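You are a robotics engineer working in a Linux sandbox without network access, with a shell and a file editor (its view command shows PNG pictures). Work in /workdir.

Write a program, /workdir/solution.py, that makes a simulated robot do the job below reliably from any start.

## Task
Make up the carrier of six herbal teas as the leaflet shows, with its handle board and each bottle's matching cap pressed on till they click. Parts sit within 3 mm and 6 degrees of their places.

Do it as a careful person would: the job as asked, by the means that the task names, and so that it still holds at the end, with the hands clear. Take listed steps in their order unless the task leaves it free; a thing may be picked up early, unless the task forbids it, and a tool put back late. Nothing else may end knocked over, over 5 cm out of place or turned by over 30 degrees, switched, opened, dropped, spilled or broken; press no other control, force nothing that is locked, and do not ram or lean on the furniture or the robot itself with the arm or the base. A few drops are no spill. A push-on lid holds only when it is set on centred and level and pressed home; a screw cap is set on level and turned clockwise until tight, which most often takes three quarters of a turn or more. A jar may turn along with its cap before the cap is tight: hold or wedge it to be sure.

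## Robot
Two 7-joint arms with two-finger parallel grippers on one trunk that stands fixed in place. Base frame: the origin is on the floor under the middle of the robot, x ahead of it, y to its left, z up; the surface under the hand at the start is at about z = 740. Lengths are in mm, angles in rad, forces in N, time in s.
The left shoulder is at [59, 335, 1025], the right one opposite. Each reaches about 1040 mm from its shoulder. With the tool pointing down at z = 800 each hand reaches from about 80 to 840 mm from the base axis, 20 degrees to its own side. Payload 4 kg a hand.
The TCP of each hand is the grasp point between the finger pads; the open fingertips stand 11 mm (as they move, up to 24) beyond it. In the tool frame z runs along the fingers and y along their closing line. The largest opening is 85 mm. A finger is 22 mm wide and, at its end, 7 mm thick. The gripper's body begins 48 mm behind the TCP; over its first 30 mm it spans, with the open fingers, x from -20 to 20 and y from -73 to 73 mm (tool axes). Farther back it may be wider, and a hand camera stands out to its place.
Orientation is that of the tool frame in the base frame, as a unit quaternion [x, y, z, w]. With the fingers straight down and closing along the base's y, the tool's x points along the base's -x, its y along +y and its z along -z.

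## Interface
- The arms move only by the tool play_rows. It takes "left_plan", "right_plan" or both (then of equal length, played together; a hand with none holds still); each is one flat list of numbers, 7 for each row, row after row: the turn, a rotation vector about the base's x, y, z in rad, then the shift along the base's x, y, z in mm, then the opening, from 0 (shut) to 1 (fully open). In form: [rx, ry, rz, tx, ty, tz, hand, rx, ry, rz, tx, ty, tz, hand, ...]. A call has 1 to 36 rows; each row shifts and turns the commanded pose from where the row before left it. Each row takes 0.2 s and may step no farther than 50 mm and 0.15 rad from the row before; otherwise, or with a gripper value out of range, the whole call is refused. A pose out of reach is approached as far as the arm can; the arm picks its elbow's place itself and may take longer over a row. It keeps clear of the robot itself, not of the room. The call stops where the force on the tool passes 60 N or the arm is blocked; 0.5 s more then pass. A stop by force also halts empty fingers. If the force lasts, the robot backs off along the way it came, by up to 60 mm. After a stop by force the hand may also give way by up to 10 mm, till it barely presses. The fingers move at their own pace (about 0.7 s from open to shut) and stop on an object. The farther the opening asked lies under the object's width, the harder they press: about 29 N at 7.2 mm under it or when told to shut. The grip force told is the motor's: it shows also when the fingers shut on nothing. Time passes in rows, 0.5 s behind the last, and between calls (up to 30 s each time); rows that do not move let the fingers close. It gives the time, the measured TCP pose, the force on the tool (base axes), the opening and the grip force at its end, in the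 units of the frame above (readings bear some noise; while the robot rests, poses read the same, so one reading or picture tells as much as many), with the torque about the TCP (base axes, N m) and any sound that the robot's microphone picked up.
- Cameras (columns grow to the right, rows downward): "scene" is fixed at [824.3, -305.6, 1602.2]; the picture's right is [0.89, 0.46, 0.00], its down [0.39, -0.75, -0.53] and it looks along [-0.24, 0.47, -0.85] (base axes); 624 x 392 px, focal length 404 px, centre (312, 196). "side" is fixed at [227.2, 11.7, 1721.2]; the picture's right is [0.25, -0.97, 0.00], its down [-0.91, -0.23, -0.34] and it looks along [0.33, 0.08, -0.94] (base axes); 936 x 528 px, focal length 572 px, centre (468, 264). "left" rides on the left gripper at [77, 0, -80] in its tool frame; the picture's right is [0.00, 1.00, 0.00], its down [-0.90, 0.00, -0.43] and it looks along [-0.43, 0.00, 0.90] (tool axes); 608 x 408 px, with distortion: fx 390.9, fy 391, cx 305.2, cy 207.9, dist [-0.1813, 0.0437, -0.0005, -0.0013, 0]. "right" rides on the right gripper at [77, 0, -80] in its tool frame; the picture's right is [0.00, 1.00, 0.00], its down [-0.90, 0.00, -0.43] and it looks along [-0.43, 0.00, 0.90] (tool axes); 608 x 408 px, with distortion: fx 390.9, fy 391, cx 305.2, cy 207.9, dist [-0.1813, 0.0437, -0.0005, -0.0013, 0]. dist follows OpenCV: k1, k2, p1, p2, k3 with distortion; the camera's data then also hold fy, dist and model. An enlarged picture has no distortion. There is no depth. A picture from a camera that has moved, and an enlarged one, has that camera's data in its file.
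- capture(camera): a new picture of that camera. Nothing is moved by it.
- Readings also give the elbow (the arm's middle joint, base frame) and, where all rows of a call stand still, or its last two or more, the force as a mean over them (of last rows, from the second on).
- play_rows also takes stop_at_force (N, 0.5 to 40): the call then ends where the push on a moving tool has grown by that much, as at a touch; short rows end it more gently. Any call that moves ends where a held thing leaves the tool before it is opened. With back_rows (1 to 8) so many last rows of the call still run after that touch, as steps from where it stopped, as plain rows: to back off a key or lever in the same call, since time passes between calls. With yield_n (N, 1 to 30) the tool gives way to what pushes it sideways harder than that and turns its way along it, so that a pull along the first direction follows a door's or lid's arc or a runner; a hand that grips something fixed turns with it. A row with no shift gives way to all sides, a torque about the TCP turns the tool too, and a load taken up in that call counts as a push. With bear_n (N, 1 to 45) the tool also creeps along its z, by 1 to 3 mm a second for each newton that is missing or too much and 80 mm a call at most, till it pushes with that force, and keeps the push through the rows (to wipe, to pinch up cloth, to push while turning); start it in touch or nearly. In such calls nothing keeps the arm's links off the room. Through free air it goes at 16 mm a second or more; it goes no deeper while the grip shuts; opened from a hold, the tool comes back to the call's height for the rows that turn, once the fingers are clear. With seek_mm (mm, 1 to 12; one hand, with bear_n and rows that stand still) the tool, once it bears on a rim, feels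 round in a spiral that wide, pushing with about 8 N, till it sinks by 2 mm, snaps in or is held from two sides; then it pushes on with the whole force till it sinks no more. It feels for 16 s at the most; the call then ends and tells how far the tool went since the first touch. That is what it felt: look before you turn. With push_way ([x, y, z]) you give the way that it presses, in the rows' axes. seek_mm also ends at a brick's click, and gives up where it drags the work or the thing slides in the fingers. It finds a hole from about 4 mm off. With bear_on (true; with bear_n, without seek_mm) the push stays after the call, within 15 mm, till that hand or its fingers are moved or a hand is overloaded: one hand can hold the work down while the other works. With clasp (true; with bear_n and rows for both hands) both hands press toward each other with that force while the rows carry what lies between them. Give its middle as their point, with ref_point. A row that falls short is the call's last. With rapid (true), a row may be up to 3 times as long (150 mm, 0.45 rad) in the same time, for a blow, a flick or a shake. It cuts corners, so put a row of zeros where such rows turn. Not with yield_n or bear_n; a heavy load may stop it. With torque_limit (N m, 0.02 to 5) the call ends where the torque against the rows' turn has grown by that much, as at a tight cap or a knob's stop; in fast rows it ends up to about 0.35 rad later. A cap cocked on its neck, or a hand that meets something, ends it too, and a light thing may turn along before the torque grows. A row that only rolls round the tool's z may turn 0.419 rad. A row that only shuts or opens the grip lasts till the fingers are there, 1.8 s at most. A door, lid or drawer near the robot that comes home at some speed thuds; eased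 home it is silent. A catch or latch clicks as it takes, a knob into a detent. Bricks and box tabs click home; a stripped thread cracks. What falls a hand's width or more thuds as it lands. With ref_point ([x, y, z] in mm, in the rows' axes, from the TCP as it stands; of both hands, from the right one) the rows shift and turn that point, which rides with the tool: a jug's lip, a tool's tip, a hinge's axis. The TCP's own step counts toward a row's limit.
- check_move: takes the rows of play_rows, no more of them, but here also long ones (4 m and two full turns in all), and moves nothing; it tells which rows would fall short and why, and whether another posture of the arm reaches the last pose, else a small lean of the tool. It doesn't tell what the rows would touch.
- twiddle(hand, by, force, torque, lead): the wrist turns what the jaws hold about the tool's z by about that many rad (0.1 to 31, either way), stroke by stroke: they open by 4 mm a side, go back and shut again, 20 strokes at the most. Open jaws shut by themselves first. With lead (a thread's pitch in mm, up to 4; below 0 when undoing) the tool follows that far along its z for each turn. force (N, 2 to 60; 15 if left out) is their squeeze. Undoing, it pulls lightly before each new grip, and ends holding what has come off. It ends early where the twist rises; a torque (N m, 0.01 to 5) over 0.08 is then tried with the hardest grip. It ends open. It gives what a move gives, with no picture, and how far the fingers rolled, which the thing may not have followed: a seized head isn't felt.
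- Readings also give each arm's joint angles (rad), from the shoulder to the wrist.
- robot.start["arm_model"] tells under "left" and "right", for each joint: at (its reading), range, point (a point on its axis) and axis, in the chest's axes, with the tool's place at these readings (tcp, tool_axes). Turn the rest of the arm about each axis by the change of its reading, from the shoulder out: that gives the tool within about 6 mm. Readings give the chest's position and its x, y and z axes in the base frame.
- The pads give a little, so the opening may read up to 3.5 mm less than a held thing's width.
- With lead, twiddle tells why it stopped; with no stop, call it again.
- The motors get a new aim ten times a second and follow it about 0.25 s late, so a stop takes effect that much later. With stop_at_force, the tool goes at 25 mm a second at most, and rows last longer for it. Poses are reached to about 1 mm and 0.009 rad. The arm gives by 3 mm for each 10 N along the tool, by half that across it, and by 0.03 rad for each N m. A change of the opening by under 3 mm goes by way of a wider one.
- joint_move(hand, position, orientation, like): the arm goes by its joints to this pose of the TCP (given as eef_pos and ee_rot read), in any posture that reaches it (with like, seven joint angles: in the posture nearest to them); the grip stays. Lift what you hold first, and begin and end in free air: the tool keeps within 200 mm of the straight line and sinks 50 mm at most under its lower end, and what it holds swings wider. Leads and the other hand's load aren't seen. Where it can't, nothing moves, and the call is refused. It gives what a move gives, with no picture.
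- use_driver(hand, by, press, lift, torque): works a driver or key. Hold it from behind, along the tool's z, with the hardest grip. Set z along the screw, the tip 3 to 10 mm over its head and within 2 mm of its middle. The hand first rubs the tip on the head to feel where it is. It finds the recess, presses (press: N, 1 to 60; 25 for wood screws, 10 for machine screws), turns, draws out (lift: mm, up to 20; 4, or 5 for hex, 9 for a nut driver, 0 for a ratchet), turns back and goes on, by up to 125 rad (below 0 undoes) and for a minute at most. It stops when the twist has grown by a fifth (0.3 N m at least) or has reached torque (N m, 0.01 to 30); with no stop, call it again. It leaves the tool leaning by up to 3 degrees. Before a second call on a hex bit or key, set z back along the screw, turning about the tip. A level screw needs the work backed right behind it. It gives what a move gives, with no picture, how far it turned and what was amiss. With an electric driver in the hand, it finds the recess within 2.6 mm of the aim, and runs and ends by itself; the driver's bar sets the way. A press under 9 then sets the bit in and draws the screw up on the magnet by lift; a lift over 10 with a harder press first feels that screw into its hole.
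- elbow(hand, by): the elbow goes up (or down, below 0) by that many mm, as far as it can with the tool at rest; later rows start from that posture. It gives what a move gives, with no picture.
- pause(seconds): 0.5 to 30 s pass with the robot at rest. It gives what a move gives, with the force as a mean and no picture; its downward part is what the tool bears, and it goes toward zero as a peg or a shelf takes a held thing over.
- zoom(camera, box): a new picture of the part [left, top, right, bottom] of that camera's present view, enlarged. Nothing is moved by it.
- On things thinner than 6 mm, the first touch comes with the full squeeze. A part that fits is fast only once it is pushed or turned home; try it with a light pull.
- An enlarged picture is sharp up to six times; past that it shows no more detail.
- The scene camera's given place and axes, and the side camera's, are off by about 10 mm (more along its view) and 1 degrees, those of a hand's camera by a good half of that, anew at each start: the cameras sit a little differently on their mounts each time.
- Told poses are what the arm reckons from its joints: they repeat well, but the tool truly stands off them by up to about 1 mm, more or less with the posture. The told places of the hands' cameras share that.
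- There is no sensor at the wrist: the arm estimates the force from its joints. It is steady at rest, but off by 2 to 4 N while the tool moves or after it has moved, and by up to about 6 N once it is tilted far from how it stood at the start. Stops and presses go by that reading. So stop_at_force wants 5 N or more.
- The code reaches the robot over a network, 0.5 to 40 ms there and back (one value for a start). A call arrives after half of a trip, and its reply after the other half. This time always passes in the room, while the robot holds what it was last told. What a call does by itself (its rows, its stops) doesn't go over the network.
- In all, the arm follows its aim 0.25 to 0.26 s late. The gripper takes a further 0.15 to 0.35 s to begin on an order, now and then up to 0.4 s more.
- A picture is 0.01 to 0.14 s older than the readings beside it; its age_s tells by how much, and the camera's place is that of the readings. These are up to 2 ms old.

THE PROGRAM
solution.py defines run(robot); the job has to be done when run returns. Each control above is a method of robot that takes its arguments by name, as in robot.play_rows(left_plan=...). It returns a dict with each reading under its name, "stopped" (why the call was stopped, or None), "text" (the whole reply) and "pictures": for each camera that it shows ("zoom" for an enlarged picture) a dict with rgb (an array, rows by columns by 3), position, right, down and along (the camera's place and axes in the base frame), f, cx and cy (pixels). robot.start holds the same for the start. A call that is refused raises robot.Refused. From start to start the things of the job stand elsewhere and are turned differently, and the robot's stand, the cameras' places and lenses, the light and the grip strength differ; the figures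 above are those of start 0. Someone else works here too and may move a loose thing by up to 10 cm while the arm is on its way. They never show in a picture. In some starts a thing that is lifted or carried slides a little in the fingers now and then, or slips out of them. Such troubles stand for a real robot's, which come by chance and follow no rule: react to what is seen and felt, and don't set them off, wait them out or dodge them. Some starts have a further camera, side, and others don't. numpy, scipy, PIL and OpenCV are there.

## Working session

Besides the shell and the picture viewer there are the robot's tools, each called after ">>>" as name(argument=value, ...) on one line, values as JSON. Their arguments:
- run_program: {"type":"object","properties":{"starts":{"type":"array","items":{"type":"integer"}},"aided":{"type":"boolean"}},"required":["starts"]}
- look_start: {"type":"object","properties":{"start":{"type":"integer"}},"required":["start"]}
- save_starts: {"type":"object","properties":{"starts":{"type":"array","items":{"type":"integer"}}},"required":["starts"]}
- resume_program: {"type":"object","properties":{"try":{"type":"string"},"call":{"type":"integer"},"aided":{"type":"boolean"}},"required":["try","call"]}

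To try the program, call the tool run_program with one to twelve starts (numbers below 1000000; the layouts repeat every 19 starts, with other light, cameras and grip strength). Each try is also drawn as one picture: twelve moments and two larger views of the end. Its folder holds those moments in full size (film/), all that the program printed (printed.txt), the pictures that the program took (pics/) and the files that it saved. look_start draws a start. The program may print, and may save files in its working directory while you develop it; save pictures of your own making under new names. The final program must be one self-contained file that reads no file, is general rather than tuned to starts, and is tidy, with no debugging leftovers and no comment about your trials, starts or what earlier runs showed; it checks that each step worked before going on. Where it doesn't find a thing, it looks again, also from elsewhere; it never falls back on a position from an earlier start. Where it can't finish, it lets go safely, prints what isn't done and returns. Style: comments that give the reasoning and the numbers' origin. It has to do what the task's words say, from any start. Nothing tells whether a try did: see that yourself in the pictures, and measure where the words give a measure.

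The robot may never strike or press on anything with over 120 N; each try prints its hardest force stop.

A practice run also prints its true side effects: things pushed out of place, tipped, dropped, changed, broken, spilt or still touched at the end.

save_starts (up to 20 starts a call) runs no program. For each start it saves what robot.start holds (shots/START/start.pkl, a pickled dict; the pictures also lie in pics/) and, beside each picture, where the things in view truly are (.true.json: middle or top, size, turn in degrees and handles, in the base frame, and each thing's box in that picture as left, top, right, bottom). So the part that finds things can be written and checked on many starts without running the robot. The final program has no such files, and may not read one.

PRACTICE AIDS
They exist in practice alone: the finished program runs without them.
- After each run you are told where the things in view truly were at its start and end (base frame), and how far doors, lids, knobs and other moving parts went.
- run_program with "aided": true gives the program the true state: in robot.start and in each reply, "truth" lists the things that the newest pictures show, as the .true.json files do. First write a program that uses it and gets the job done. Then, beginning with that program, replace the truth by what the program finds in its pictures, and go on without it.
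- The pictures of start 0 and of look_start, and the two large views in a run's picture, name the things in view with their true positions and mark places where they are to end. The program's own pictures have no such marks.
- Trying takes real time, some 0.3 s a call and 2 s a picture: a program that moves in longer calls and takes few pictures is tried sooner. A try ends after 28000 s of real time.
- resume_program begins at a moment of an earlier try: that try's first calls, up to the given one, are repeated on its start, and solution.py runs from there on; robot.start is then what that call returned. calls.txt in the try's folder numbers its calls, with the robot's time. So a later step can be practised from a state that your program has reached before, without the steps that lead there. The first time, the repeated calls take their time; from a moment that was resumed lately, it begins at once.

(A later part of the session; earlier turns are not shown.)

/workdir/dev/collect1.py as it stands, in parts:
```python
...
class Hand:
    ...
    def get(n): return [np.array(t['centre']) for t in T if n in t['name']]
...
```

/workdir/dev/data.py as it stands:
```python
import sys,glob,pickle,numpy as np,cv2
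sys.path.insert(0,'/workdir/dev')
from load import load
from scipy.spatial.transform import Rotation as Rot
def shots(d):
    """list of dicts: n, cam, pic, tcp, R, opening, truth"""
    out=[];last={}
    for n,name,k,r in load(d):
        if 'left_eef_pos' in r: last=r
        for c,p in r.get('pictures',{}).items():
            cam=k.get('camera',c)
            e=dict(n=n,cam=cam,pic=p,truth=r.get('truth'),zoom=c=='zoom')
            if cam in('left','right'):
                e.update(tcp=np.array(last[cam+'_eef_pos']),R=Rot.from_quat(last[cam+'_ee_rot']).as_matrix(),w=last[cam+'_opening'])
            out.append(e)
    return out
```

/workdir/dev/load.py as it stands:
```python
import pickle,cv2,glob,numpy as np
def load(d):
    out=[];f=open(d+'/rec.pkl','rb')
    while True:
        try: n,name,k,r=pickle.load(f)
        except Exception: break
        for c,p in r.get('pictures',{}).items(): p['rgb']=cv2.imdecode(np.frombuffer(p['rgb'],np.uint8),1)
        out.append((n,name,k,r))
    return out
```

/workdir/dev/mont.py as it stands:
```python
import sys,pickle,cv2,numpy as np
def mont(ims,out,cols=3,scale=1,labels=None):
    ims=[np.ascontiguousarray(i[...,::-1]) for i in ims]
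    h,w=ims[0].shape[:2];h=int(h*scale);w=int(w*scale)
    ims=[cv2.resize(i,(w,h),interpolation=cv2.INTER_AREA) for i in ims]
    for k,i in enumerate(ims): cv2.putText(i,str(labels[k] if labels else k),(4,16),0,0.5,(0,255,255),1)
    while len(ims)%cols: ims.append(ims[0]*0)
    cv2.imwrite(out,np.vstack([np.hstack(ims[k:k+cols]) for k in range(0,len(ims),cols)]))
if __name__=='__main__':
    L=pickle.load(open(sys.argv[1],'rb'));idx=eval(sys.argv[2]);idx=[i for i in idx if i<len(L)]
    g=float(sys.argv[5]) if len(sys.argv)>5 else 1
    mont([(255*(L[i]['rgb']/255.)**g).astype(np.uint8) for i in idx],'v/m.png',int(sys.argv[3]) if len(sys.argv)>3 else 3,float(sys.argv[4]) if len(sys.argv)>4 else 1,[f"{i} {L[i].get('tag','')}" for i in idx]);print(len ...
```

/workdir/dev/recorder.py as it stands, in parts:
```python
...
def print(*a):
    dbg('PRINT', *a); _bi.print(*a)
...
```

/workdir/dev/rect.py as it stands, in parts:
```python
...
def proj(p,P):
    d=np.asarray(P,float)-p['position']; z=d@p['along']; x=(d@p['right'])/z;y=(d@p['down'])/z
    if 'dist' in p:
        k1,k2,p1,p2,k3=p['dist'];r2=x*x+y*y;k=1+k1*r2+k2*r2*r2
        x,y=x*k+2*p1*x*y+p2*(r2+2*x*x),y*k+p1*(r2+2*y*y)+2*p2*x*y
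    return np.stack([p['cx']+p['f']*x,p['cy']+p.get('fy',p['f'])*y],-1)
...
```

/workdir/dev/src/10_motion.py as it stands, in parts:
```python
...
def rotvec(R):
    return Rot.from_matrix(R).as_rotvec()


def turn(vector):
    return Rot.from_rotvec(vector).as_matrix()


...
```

View /workdir/v/m.png

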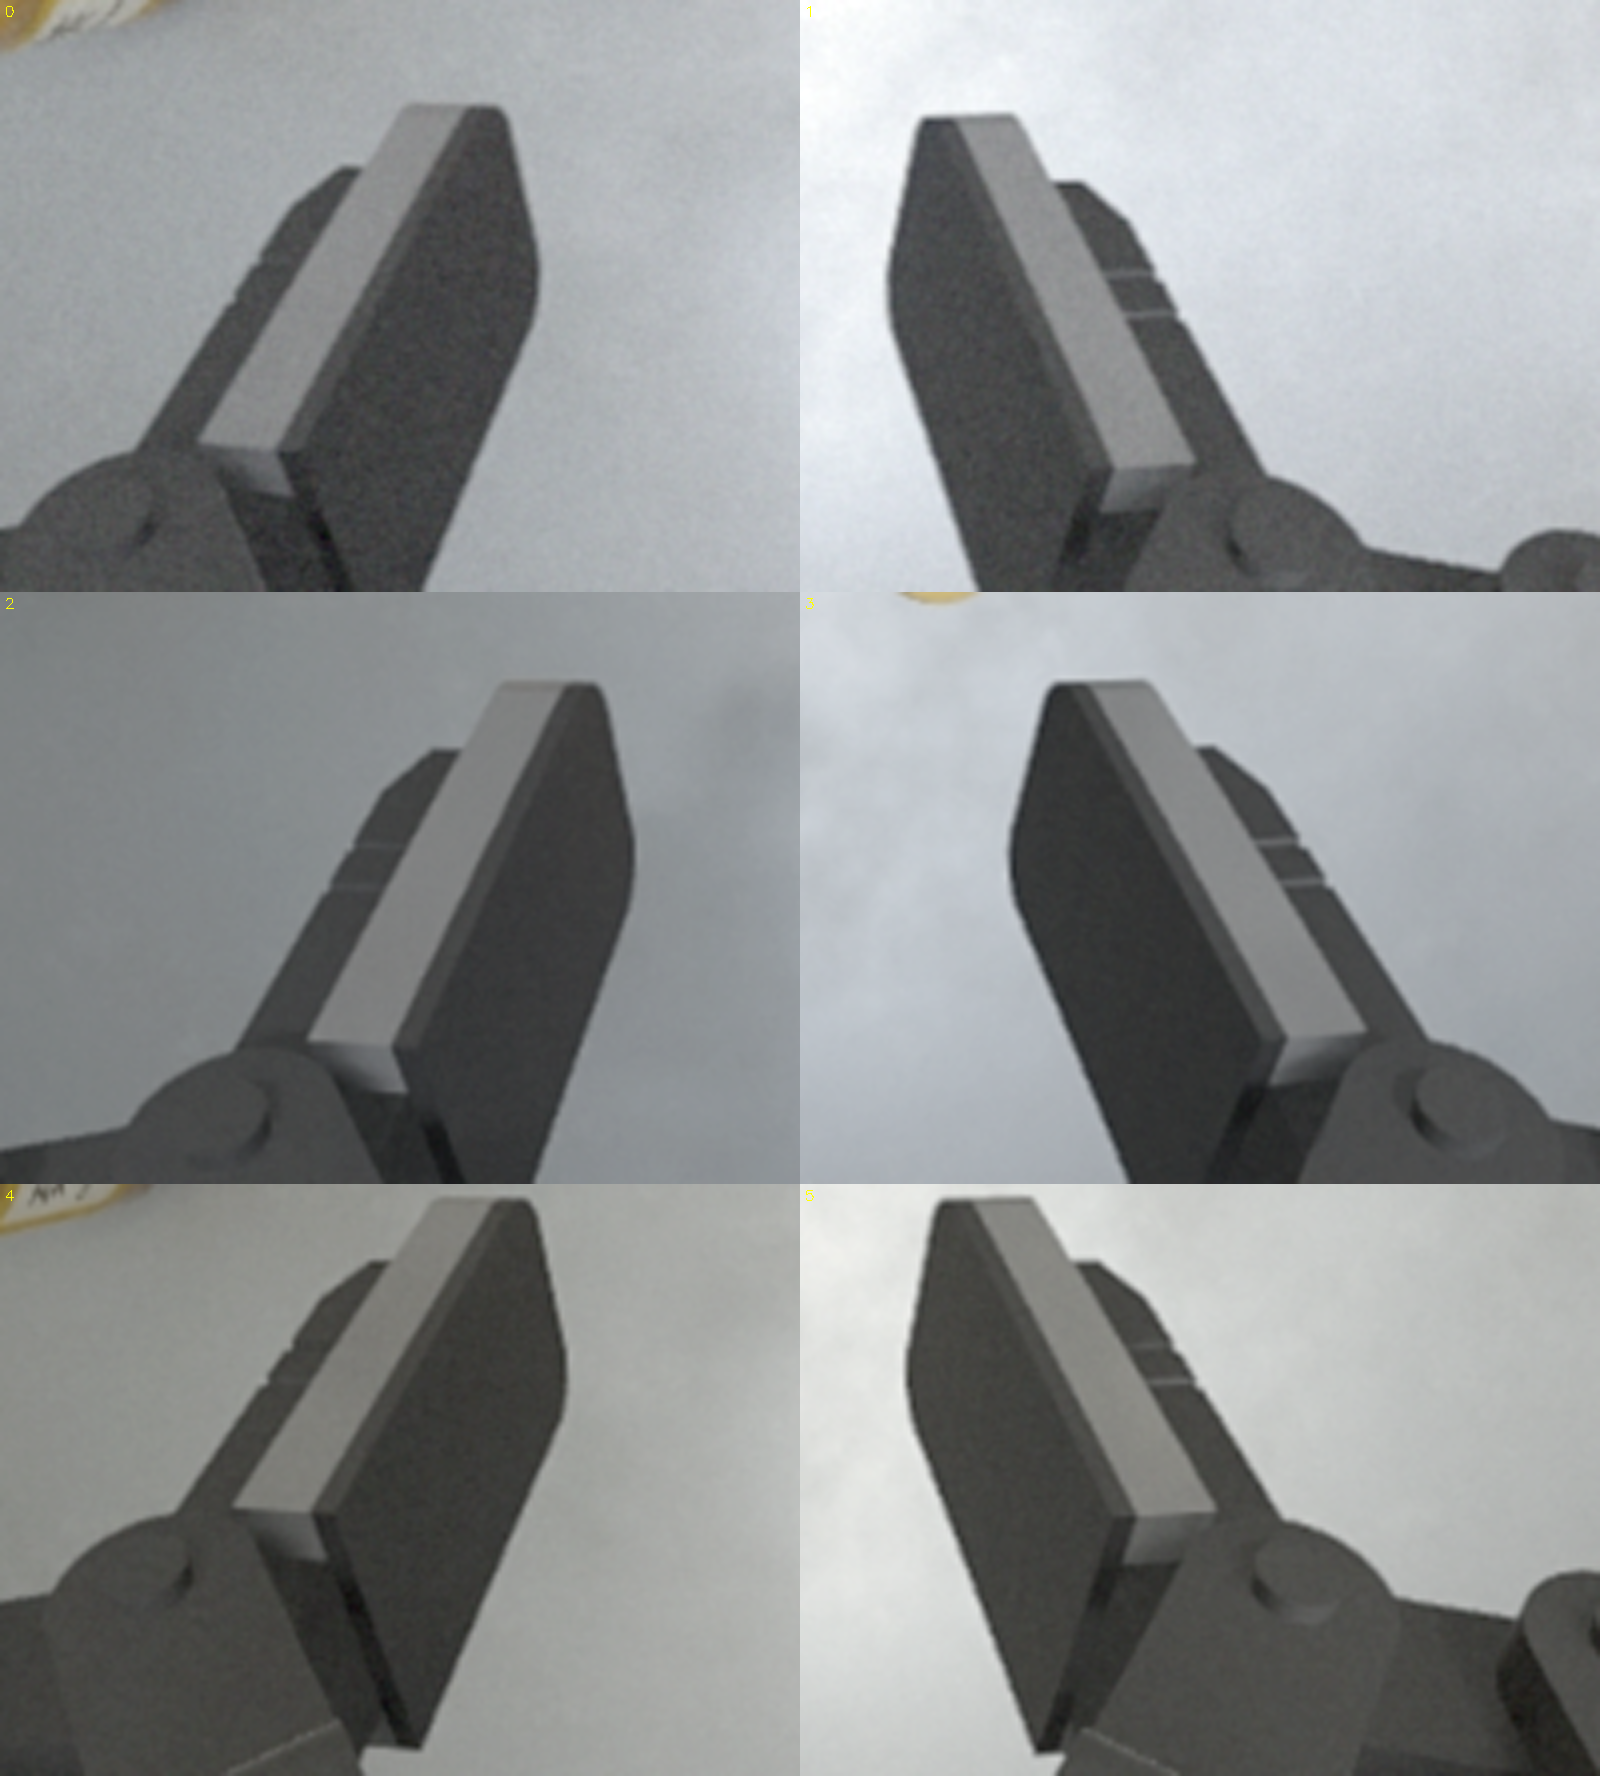

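```bash
cd /workdir && cat > /tmp/a.py <<'E'
import sys;sys.path.insert(0,'dev')
from data import *
L=load('runs/008_start29')
print(L[2][3].keys(),L[2][3]['text'])
print(L[1][3]['text'])
S=shots('runs/008_start29')
for s in S:
    if 'tcp' in s:
        p=s['pic'];A=np.c_[p['right'],p['down'],p['along']]
        print(s['n'],s['cam'],(s['R'].T@(p['position']-s['tcp'])).round(1),(s['R'].T@p['along']).round(4),(s['R'].T@p['right']).round(4),p['position'],p['age_s'])
E
python /tmp/a.py
```

```text
dict_keys(['stopped', 'text', 'taken', 'truth', 'pictures']) taken
time: 3.2
left_eef_pos: [474.3, 337.8, 1090.4]
left_ee_rot: [0.0, 1.0, -0.001, -0.001]
left_force: [-0.4, -1.6, -0.1]
left_ft_torque: [0.29, -0.06, 0.1]
left_opening: 85.1
left_grasp_force: 0.1
left_joint angles: [0.37, 0.258, 0.529, 1.443, -0.131, 1.478, -2.985]
left_elbow: [164.8, 295.8, 1431.0]
right_eef_pos: [480.7, -220.1, 1030.5]
right_ee_rot: [0.708, 0.705, 0.033, -0.03]
right_force: [0.0, 0.1, 0.0]
right_ft_torque: [0.13, 0.17, 0.01]
right_opening: 85.1
right_grasp_force: 0.2
right_joint angles: [0.112, 0.309, -0.11, 1.545, -0.054, 1.269, 1.367]
right_elbow: [186.9, -321.0, 1426.1]
right joints allow a turn about the tool's z of: [5.411, -2.793]
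chest position: [-0.0, 0.1, 1024.7]
chest axes: [[1.0, 0.0, 0.0], [0.0, 1.0, 0.0], [0.0, 0.0, 1.0]]
0 right [ 77.4   0.2 -79.5] [-0.4299  0.0026  0.9029] [ 8.0e-04  1.0e+00 -2.4e-03] [ 373.1  -92.5 1126.5] 0.03
0 left [ 77.5   0.  -79.8] [-0.4291  0.0032  0.9032] [ 7.0e-04  1.0e+00 -3.2e-03] [ 397.   338.  1170.4] 0.049
2 right [ 77.3   0.1 -79.5] [-0.429  -0.0019  0.9033] [-1.0e-04  1.0e+00  2.2e-03] [ 480.8 -150.2 1116.6] 0.041
4 right [ 76.5   0.1 -79.6] [-0.4304 -0.0023  0.9026] [-0.      1.      0.0026] [ 559.9  -99.3 1120.4] 0.018
6 right [ 76.7  -0.3 -79.6] [-0.4326 -0.0016  0.9015] [3.e-04 1.e+00 2.e-03] [ 700.3  -99.5 1149.2] 0.032
8 right [ 76.8  -0.3 -79.4] [-0.4295 -0.0011  0.9031] [-3.e-04  1.e+00  1.e-03] [ 700.9 -248.8 1098.7] 0.033
11 left [ 77.6   0.3 -79.5] [-4.267e-01  1.000e-04  9.044e-01] [6.e-04 1.e+00 1.e-04] [ 480.7  219.4 1116.7] 0.044
13 left [ 78.5   0.3 -79.9] [-0.4303 -0.0023  0.9027] [-0.001  1.     0.002] [ 501.4  310.5 1151. ] 0.025
15 left [ 78.1   0.4 -79.5] [-0.4301 -0.0025  0.9028] [0.0014 1.     0.0034] [ 701.7  310.1 1149.6] 0.045
17 left [ 78.8   0.5 -79.6] [-0.4307 -0.0034  0.9025] [-3.0e-04  1.0e+00  3.6e-03] [ 701.9   79.1 1150.1] 0.04
19 left [ 78.4   0.4 -79.2] [-0.43   -0.0032  0.9029] [0.0011 1.     0.0041] [ 701.6 -100.6 1149.1] 0.021
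21 left [ 78.5   0.2 -79.4] [-0.4311 -0.0013  0.9023] [0.0011 1.     0.0019] [ 501.2  -59.8 1150.8] 0.044
23 left [ 78.4   0.1 -79.4] [-0.4306 -0.0029  0.9026] [0.001  1.     0.0035] [ 561.9   99.5 1100. ] 0.024
26 left [ 78.7   0.  -79.3] [-0.4329 -0.0015  0.9014] [-9.0e-04  1.0e+00  1.2e-03] [ 700.1  109.3 1029.4] 0.024
28 left [ 78.7  -0.  -79.5] [-0.4316 -0.001   0.9021] [9.0e-04 1.0e+00 1.5e-03] [ 794.   385.9 1081.2] 0.037
30 left [ 78.5   0.3 -79.3] [-0.4318 -0.0024  0.9019] [-7.0e-04  1.0e+00  2.4e-03] [ 591.8  194.7 1081.6] 0.049
33 left [ 78.4  -0.1 -79.6] [-0.4314 -0.0024  0.9021] [-2.0e-04  1.0e+00  2.5e-03] [ 580.4 -154.1  964.4] 0.018
36 left [ 78.6   0.  -79.4] [-0.4319 -0.0022  0.902 ] [-4.0e-04  1.0e+00  2.2e-03] [582.5 -41.9 964.6] 0.038
39 left [ 78.3  -0.1 -79.4] [-0.4306 -0.0019  0.9026] [7.0e-04 1.0e+00 2.3e-03] [ 780.6  -20.3 1080.8] 0.042
41 left [ 78.4   0.5 -79.5] [-0.4313 -0.0034  0.9023] [-0.0019  1.      0.0029] [780.1 -20.8 985.4] 0.046
44 right [ 76.4  -0.2 -79.6] [-0.4312 -0.0029  0.9023] [-0.0017  1.      0.0023] [ 742.4 -114.  1094.6] 0.036
46 right [ 76.6  -0.1 -79.9] [-0.4326 -0.0026  0.9017] [-1.0e-04  1.0e+00  2.8e-03] [ 741.8 -169.1 1095.6] 0.04
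```

```bash
cd /workdir && cat > /tmp/a.py <<'E'
import sys;sys.path.insert(0,'dev')
from data import *
np.set_printoptions(precision=2,suppress=True,linewidth=200,sign=' ',floatmode='fixed')
M=np.array([[0,1,0],[-.9026,0,-.4305],[-.4305,0,.9026]]).T
for d in ('runs/008_start29','runs/008_start22'):
  L=load(d)
  for side in ('left',):
    r=L[0][3];cp=np.array(r[side+'_eef_pos']);cR=Rot.from_quat(r[side+'_ee_rot'])
    for n,name,k,r in L:
        if side+'_plan' in k:
            for row in np.reshape(k[side+'_plan'],(-1,7)): cp=cp+row[3:6];cR=Rot.from_rotvec(row[:3])*cR
        if side+'_eef_pos' in r: rp=np.array(r[side+'_eef_pos']);rR=Rot.from_quat(r[side+'_ee_rot'])
        if side in r.get('pictures',{}):
            p=r['pictures'][side];A=np.c_[p['right'],p['down'],p['along']];R=A@M.T;t=p['position']-R@[77,0,-80]
            print('%2d'%n,'cam-cmd',t-cp,1e3*(Rot.from_matrix(R)*cR.inv()).as_rotvec(),' read-cmd',rp-cp,1e3*(rR*cR.inv()).as_rotvec())
E
python /tmp/a.py
```

```text
 0 cam-cmd [-0.58  0.35 -0.27] [ 3.21  1.53  0.69]  read-cmd [ 0.00  0.00  0.00] [ 0.00  0.00  0.00]
11 cam-cmd [ 0.63  0.07 -0.03] [ 4.68  0.11 -0.80]  read-cmd [ 0.30 -0.90  0.70] [ 0.43  0.06 -1.41]
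13 cam-cmd [ 1.91  0.03  1.23] [-0.94 -3.63 -3.55]  read-cmd [ 0.43  0.05  0.70] [-3.20 -3.39 -3.47]
15 cam-cmd [ 1.91  0.22  0.07] [ 2.51 -0.98 -2.81]  read-cmd [ 0.62  0.42  0.11] [-0.02 -0.54 -5.50]
17 cam-cmd [ 2.34 -0.39  0.44] [ 5.13 -2.10 -2.90]  read-cmd [ 0.61 -0.21  0.02] [ 1.72 -2.31 -4.09]
19 cam-cmd [ 1.97 -0.18 -0.60] [ 5.41 -1.19 -1.70]  read-cmd [ 0.37 -0.03 -0.45] [ 2.19 -0.60 -4.39]
21 cam-cmd [ 2.05  0.27  0.82] [ 1.91 -5.62 -3.23]  read-cmd [ 0.46  0.39  0.73] [ 0.64 -6.34 -5.08]
23 cam-cmd [ 2.52 -0.52  0.09] [-1.16 -4.46 -4.10]  read-cmd [ 1.02 -0.64  0.50] [-4.59 -4.52 -5.61]
26 cam-cmd [ 2.22  0.12 -0.19] [ 0.50  1.12 -0.22]  read-cmd [ 0.65 -0.02 -0.37] [-0.97 -1.54  0.09]
28 cam-cmd [ 2.03  0.16  0.22] [ 2.62 -1.10 -3.80]  read-cmd [ 0.40  0.10  0.21] [ 1.38 -2.32 -4.99]
30 cam-cmd [ 1.81 -0.27  0.64] [ 1.63 -0.91 -1.56]  read-cmd [ 0.28 -0.18  0.81] [-0.82 -2.35 -1.47]
33 cam-cmd [ 1.94  0.79  0.54] [ 3.43  0.49  3.31]  read-cmd [ 0.64  0.50  0.57] [ 0.88 -0.61  3.00]
36 cam-cmd [ 2.04  0.08  0.83] [ 3.21  1.23  4.40]  read-cmd [ 0.48 -0.10  1.04] [ 0.95 -0.35  4.37]
39 cam-cmd [ 2.40  0.04  1.14] [ 0.99 -4.30 -5.21]  read-cmd [ 0.95 -0.16  1.10] [-0.90 -4.41 -6.80]
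41 cam-cmd [ 1.67 -0.29  0.90] [ 3.57 -2.03 -3.68]  read-cmd [ 0.31 -0.18  0.77] [ 0.11 -2.84 -3.21]
 0 cam-cmd [ 0.20 -0.19  0.01] [ 1.49  1.21 -0.09]  read-cmd [ 0.00  0.00  0.00] [ 0.00  0.00  0.00]
11 cam-cmd [-0.32 -0.74  0.80] [ 1.52  3.12  0.82]  read-cmd [-0.80 -0.50  0.40] [-0.43  2.89  1.29]
13 cam-cmd [ 0.52  0.18  0.16] [ 1.33 -1.33  2.20]  read-cmd [ 0.18  0.45  0.15] [-0.06 -1.44  2.50]
15 cam-cmd [ 0.34 -0.32 -0.31] [ 3.53 -0.14  0.39]  read-cmd [-0.13 -0.22 -0.37] [ 3.27  2.49 -0.18]
17 cam-cmd [ 0.37  0.18 -0.15] [ 6.42  0.54  1.31]  read-cmd [-0.01  0.23 -0.21] [ 3.92 -1.07  1.50]
19 cam-cmd [ 0.09 -0.18 -0.43] [ 0.89 -0.50  0.31]  read-cmd [-0.18 -0.01 -0.46] [-1.16 -1.31  0.38]
21 cam-cmd [ 0.40  1.16  0.29] [-2.04 -3.70 -0.10]  read-cmd [ 0.02  1.09  0.26] [-5.39 -5.42 -0.56]
23 cam-cmd [ 0.44  0.63  0.04] [ 0.46  1.52 -2.78]  read-cmd [ 0.18  0.85 -0.20] [-1.91  0.54 -3.49]
26 cam-cmd [ 0.80  0.69 -0.71] [ 4.34  3.06  1.22]  read-cmd [ 0.28  0.24 -0.61] [ 3.48  4.24  0.86]
28 cam-cmd [ 0.68  0.17 -0.91] [ 0.53  0.95  2.26]  read-cmd [ 0.45  0.24 -0.72] [-2.16 -0.37  1.83]
30 cam-cmd [ 0.65  0.48  0.52] [ 4.11 -4.38  3.50]  read-cmd [ 0.61  0.74  0.21] [ 3.28 -4.60  4.75]
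33 cam-cmd [ 0.82  0.12  0.06] [ 4.48 -2.95  0.39]  read-cmd [ 0.63 -0.19 -0.26] [ 2.88 -2.10 -0.44]
36 cam-cmd [ 1.31  0.43  0.49] [ 4.12 -3.69  0.34]  read-cmd [ 0.88  0.50 -0.01] [ 3.14 -2.33 -0.86]
39 cam-cmd [ 2.32  0.13 -0.79] [ 4.25 -2.53 -0.17]  read-cmd [ 1.70  0.06 -0.51] [ 3.44 -0.79 -0.78]
41 cam-cmd [ 1.04 -0.08 -0.30] [ 5.43 -3.94 -0.75]  read-cmd [ 0.75  0.04 -0.76] [ 5.25 -2.66  1.43]
```

```bash
cd /workdir && cat > /tmp/a.py <<'E'
import sys;sys.path.insert(0,'dev')
from data import *
from rect import proj
from mont import mont
ims=[];lab=[]
for d in sorted(glob.glob('runs/008_*'))[::2]:
    S=shots(d);T=[t for t in S[0]['truth'] if 'tea' in t['name']];k=0
    for s in S:
        if s['n'] not in(13,15,28,30):continue
        p=s['pic']
        for t in T:
            c=np.array(t['centre'][:2]+[864]);uv=proj(p,c)
            if not(50<uv[0]<560 and 40<uv[1]<270) or k>=10 or (s['n']<20 and k>=6):continue
            u,v=np.meshgrid(np.arange(-45,45,.5),np.arange(-45,45,.5))
            m=proj(p,c+np.stack([-v,-u,0*u],-1)).astype(np.float32)
            ims.append(cv2.remap((255*(p['rgb']/255.)**.6).astype(np.uint8),m[...,0],m[...,1],cv2.INTER_CUBIC));lab.append(f"{d[-2:]} {s['n']} {t['name'][:3]}");k+=1
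mont(ims,'v/m.png',10,1,lab)
E
python /tmp/a.py
```

```text
(no output)
```

View /workdir/v/m.png

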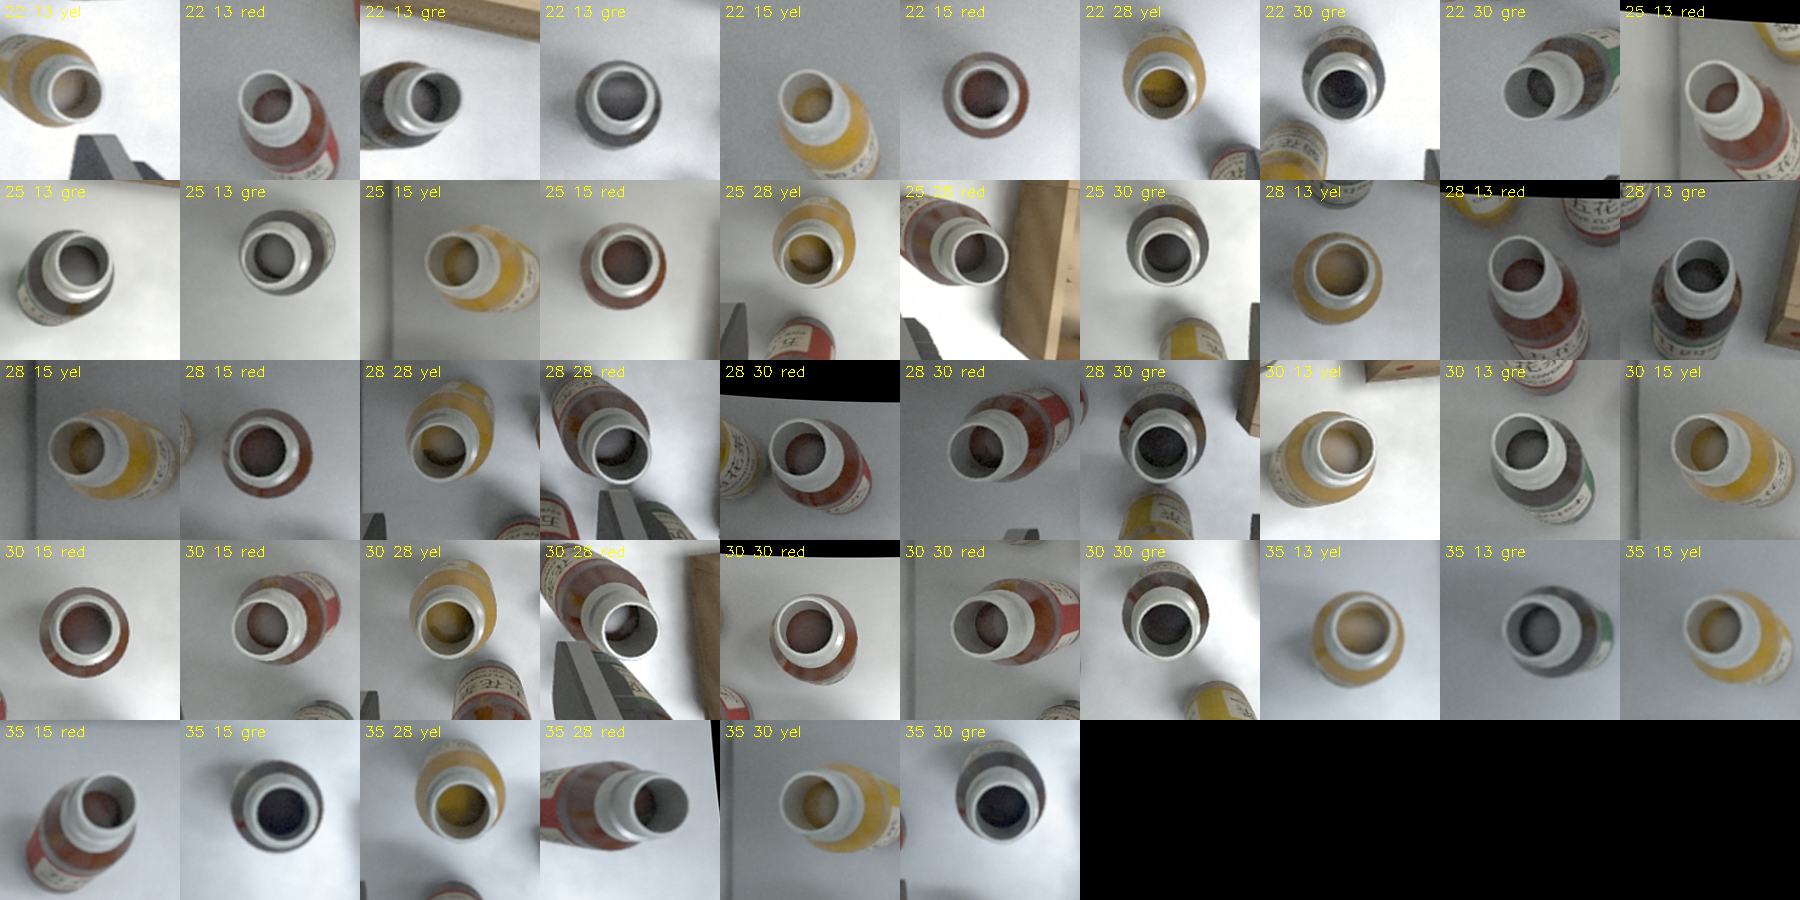

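```bash
cd /workdir && cat > dev/src/00_head.py <<'E'
"""Makes up the carrier of six herbal teas: dividers, handle board, bottles, caps."""
import cv2
import numpy as np
from scipy.spatial.transform import Rotation as Rot

UP = np.array([0.0, 0.0, 1.0])
TABLE = 740.0
E
cat > dev/src/20_vision.py <<'E'


# ---------------------------------------------------------------- pictures

GREY, BLUE = np.array([1, 1, 1]) / 3.0, np.array([0.0, 0.0, 1.0])
WOOD = np.array([1.0, 0.0, -1.0])


class View:
    """A picture, balanced so that grey is grey, and the pose of its camera."""

    def __init__(self, picture, white=None):
        self.lens = picture
        rgb = picture['rgb'].astype(np.float32)
        if white is None:
            # Most of the view is the grey worktop.
            flat = rgb[::4, ::4].reshape(-1, 3)
            flat = flat[(flat.min(1) > 40) & (flat.max(1) < 240) & (flat.min(1) > 0.7 * flat.max(1))]
            white = np.median(flat / flat.mean(1, keepdims=True), 0) if len(flat) else np.ones(3)
        self.white = white
        self.rgb = cv2.GaussianBlur(np.minimum(rgb / white, 255 / white.max()).astype(np.float32), (0, 0), 0.7)
        self.clear = np.ones(rgb.shape[:2], np.uint8)
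        self.eye = np.array(picture['position'], float)
        self.axes = np.column_stack([picture[k] for k in ('right', 'down', 'along')])

    def pixels(self, points):
        d = (points - self.eye) @ self.axes
        x, y = (d[..., k] / np.maximum(d[..., 2], 1.0) for k in (0, 1))
        if 'dist' in self.lens:
            k1, k2, p1, p2, _ = self.lens['dist']
            r2 = np.minimum(x * x + y * y, 2.0)
            k = 1 + k1 * r2 + k2 * r2 * r2
            x, y = (x * k + 2 * p1 * x * y + p2 * (r2 + 2 * x * x),
                    y * k + p1 * (r2 + 2 * y * y) + 2 * p2 * x * y)
        f = self.lens['f']
        return np.stack([self.lens['cx'] + f * x, self.lens['cy'] + self.lens.get('fy', f) * y], -1)

    def read(self, image, uv):
        """The image's values at pixels of any array shape; 0 outside it."""
        grid = uv.reshape(-1, uv.shape[-2], 2).astype(np.float32)
        values = cv2.remap(image, grid[..., 0], grid[..., 1], cv2.INTER_LINEAR)
        return values.reshape(uv.shape[:-1] + image.shape[2:])

    def sees(self, uv):
        return self.read(self.clear.astype(np.float32), uv) > 0.999

    def hide(self, points):
        """Leaves out what a convex thing in front covers."""
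        hull = cv2.convexHull(np.clip(self.pixels(points), -4000, 4000).round().astype(np.int32))
        cv2.fillConvexPoly(self.clear, hull, 0)

    def channel(self, mix):
        return self.rgb @ np.asarray(mix, np.float32)


def place(pose, points):
    return pose[0] + np.asarray(points, float) @ pose[1].T


def path(*corners, step=3.0):
    """Edge samples (point, tangent) along a line; the brighter side is on its left."""
    rows = []
    for a, b in zip(np.array(corners[:-1], float), np.array(corners[1:], float)):
        length = np.linalg.norm(b - a)
        n = max(1, int(length / step))
        rows += [np.r_[a + (b - a) * (k + 0.5) / n, (b - a) / length] for k in range(n)]
    return np.array(rows)


def ring(radius, z, sense=1, n=48):
    """A level circle; sense 1 if it is brighter inside, -1 if outside."""
    a = np.arange(n) * 2 * np.pi / n
    return np.c_[radius * np.cos(a), radius * np.sin(a), z + 0 * a,
                 -sense * np.sin(a), sense * np.cos(a), 0 * a]


def fit(views, edges, mix, pose, slack, reach=3.0, signed=True):
    """Moves a shape's pose till its edges lie on those of the pictures. slack is
    how far it may be off along and about its own axes (mm, rad), reach how far
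    an edge is sought (mm). Gives the pose and the share of edges that agree."""
    images = [v.channel(mix) for v in views]
    slack = np.array(slack, float)
    moved = np.zeros(6)
    for span in (reach, reach, 0.6 * reach, 0.4 * reach, 0.25 * reach, 0.0, 0.0):
        rows, gaps, weights, agree = [], [], [], []
        for view, image in zip(views, images):
            shape = edges((view.eye - pose[0]) @ pose[1]) if callable(edges) else edges
            points = place(pose, shape[:, :3])
            uv = view.pixels(points)
            along = view.pixels(points + 0.2 * shape[:, 3:] @ pose[1].T) - uv
            along /= np.linalg.norm(along, axis=1, keepdims=True) + 1e-9
            left = np.c_[along[:, 1], -along[:, 0]]
            scale = view.lens['f'] / np.linalg.norm(pose[0] - view.eye)
            wide = max(2.0, span * scale, 0.6 * scale)
            s = np.arange(-np.ceil(wide) - 1.5, np.ceil(wide) + 1.6, 0.5)
            line = uv[:, None] + left[:, None] * s[:, None]
            profile = sum(view.read(image, line + k * along[:, None]) for k in (-1, 0, 1)) / 3
            rise = profile[:, 2:] - profile[:, :-2]
            rise, s = (rise if signed else np.abs(rise)), s[1:-1]
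            peak = (rise[:, 1:-1] >= rise[:, :-2]) & (rise[:, 1:-1] > rise[:, 2:])
            best = np.argmax(peak * np.sqrt(np.maximum(rise[:, 1:-1], 0)) * np.exp(-0.7 * (s[1:-1] / wide) ** 2), 1) + 1
            a, b, c = (rise[np.arange(len(best)), best + k] for k in (-1, 0, 1))
            gap = s[best] + 0.25 * np.clip((a - c) / np.minimum(a - 2 * b + c, -1e-6), -2, 2)
            seen = view.sees(uv + 2 * left) & view.sees(uv - 2 * left)
            # The grain of a picture makes steps of about 1.5 grey levels a pixel.
            strength = np.where(peak.any(1) & (b > 1.5), b / (np.abs(b) + 4), 0) * seen
            pull = np.stack([((view.pixels(points + 0.1 * axis) - uv) * left).sum(1) / 0.1
                             for axis in pose[1].T], 1)
            rows.append(np.c_[pull, np.cross(shape[:, :3], pull)] / wide)
            gaps.append(gap / wide)
            weights.append(strength)
            agree.append(((np.abs(gap) < max(0.8, 0.5 * scale)) & (strength > 0))[seen])
        rows, gaps, weights = np.vstack(rows) * slack, np.hstack(gaps), np.hstack(weights)
        step = np.zeros(6)
        for _ in range(4):
            w = weights / (1 + ((gaps - rows @ step) / 0.3) ** 2) ** 2 / 0.3 ** 2
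            step = np.linalg.solve((rows.T * w) @ rows + np.eye(6), (rows.T * w) @ gaps - moved)
        moved += step
        pose = place(pose, (step * slack)[:3]), pose[1] @ turn((step * slack)[3:])
    agree = np.hstack(agree)
    return pose, agree.sum() / max(len(agree), 0.3 * len(shape))


def nudge(view, edges, mix, pose, ways, signed=True):
    """The best of a set of small moves of a pose, each (shift, turn) in its own axes."""
    shape = edges((view.eye - pose[0]) @ pose[1]) if callable(edges) else edges
    ways = np.asarray(ways, float)
    spins = pose[1] @ turn(ways[:, 3:])
    points = place(pose, ways[:, :3])[:, None] + np.einsum('kij,nj->kni', spins, shape[:, :3])
    uv = view.pixels(points)
    along = view.pixels(points + 0.2 * np.einsum('kij,nj->kni', spins, shape[:, 3:])) - uv
    left = along[..., ::-1] * [1, -1] / (np.linalg.norm(along, axis=2, keepdims=True) + 1e-9)
    wide = max(1.5, view.lens['f'] / np.linalg.norm(pose[0] - view.eye))
    image = cv2.GaussianBlur(view.channel(mix), (0, 0), wide / 2)
    rise = view.read(image, uv + wide * left) - view.read(image, uv - wide * left)
    score = (rise if signed else np.abs(rise)) / (np.abs(rise) + 10) * view.sees(uv)
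    best = np.argmax(score.sum(1))
    return place(pose, ways[best, :3]), spins[best]


def lattice(*spans):
    """All combinations of (limit, step) ranges; a 0 stands for no move."""
    axes = [np.arange(-s[0], s[0] + 1e-6, s[1]) if s else [0.0] for s in spans]
    return np.stack(np.meshgrid(*axes), -1).reshape(-1, len(spans))
E
cat > dev/lib.py <<'E'
import glob,sys
for _f in sorted(glob.glob('/workdir/dev/src/*.py')): exec(compile(open(_f).read(),_f,'exec'),globals())
sys.path.insert(0,'/workdir/dev')
from data import shots,load
from mont import mont
import pickle,time
np.set_printoptions(precision=2,suppress=True,linewidth=200,sign=' ')
def dbg(*a): pass
def draw(view,shape,pose,im=None,k=3,col=(0,255,255)):
    if im is None: im=cv2.resize((255*(np.clip(view.rgb,0,255)/255.)**.6*(0.7+0.3*view.clear[...,None])).astype(np.uint8),None,fx=k,fy=k,interpolation=cv2.INTER_CUBIC)
    if callable(shape): shape=shape((view.eye-pose[0])@pose[1])
    for u,v in (view.pixels(place(pose,shape[:,:3]))+.5)*k-.5: cv2.circle(im,(int(round(u)),int(round(v))),1 if k>1 else 0,col,-1)
    return im
E
cat > /tmp/a.py <<'E'
import sys;sys.path.insert(0,'dev')
from lib import *
M=np.array([[0,1,0],[-.9026,0,-.4305],[-.4305,0,.9026]]).T
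def fingers(w,g):
    t1,t2,zr,zt,xh,xl,y0=g;y=w/2+y0;dz=np.sqrt(57.15**2-(w/2-5)**2)-43.04
    one=[path((xh,y+t1,zr+2),(xh,y+t1,6),step=1),path((xh,y+t2,-3),(xh,y+t2,zr+2),step=1),
         path((xh,y+t2-.7,zr),(xh,y+t1+.7,zr),step=.5),path((7,y,zt),(-7,y,zt),step=1),path((-xl,y,6),(-xl,y,zr+2),step=1)]
    a=np.vstack(one);a[:,2]+=dz;a[:,3:]*=-1
    b=a*[1,-1,1,-1,1,-1]
    return np.vstack([a,b])
g=[1.9,7.5,-27,10.5,11,11,0]
ims=[]
for d in sorted(glob.glob('runs/008_*'))[:3]:
    s=[s for s in shots(d) if s['n']==21][0];v=View(s['pic'])
    R=v.axes@M.T;pose=(v.eye-R@[77,0,-80],R);F=fingers(s['w'],g)
    t0=time.time()
    p=nudge(v,F[::4],GREY,pose,lattice((15,1.5),(15,1.5),(15,3),0,0,0))
    p,q=fit([v],F,GREY,p,[5,5,5,.02,.02,.02],3)
    print(time.time()-t0,q,(p[0]-pose[0])@R,np.degrees(rotvec(R.T@p[1])))
    im=draw(v,F,p,k=4);ims+=[im[1040:,120:920],im[1040:,1600:2400]]
mont(ims,'v/m.png',2,1)
E
python /tmp/a.py
```

```text
0.13323068618774414 0.8994974874371859 [-5.45 -4.26  5.65] [-0.36 -0.94  0.16]
0.12262821197509766 0.745 [-1.92  5.15  3.51] [-0.01  0.35  1.02]
0.12291312217712402 0.8490566037735849 [ 0.54 -2.57 10.05] [-0.68 -1.12 -0.66]
```

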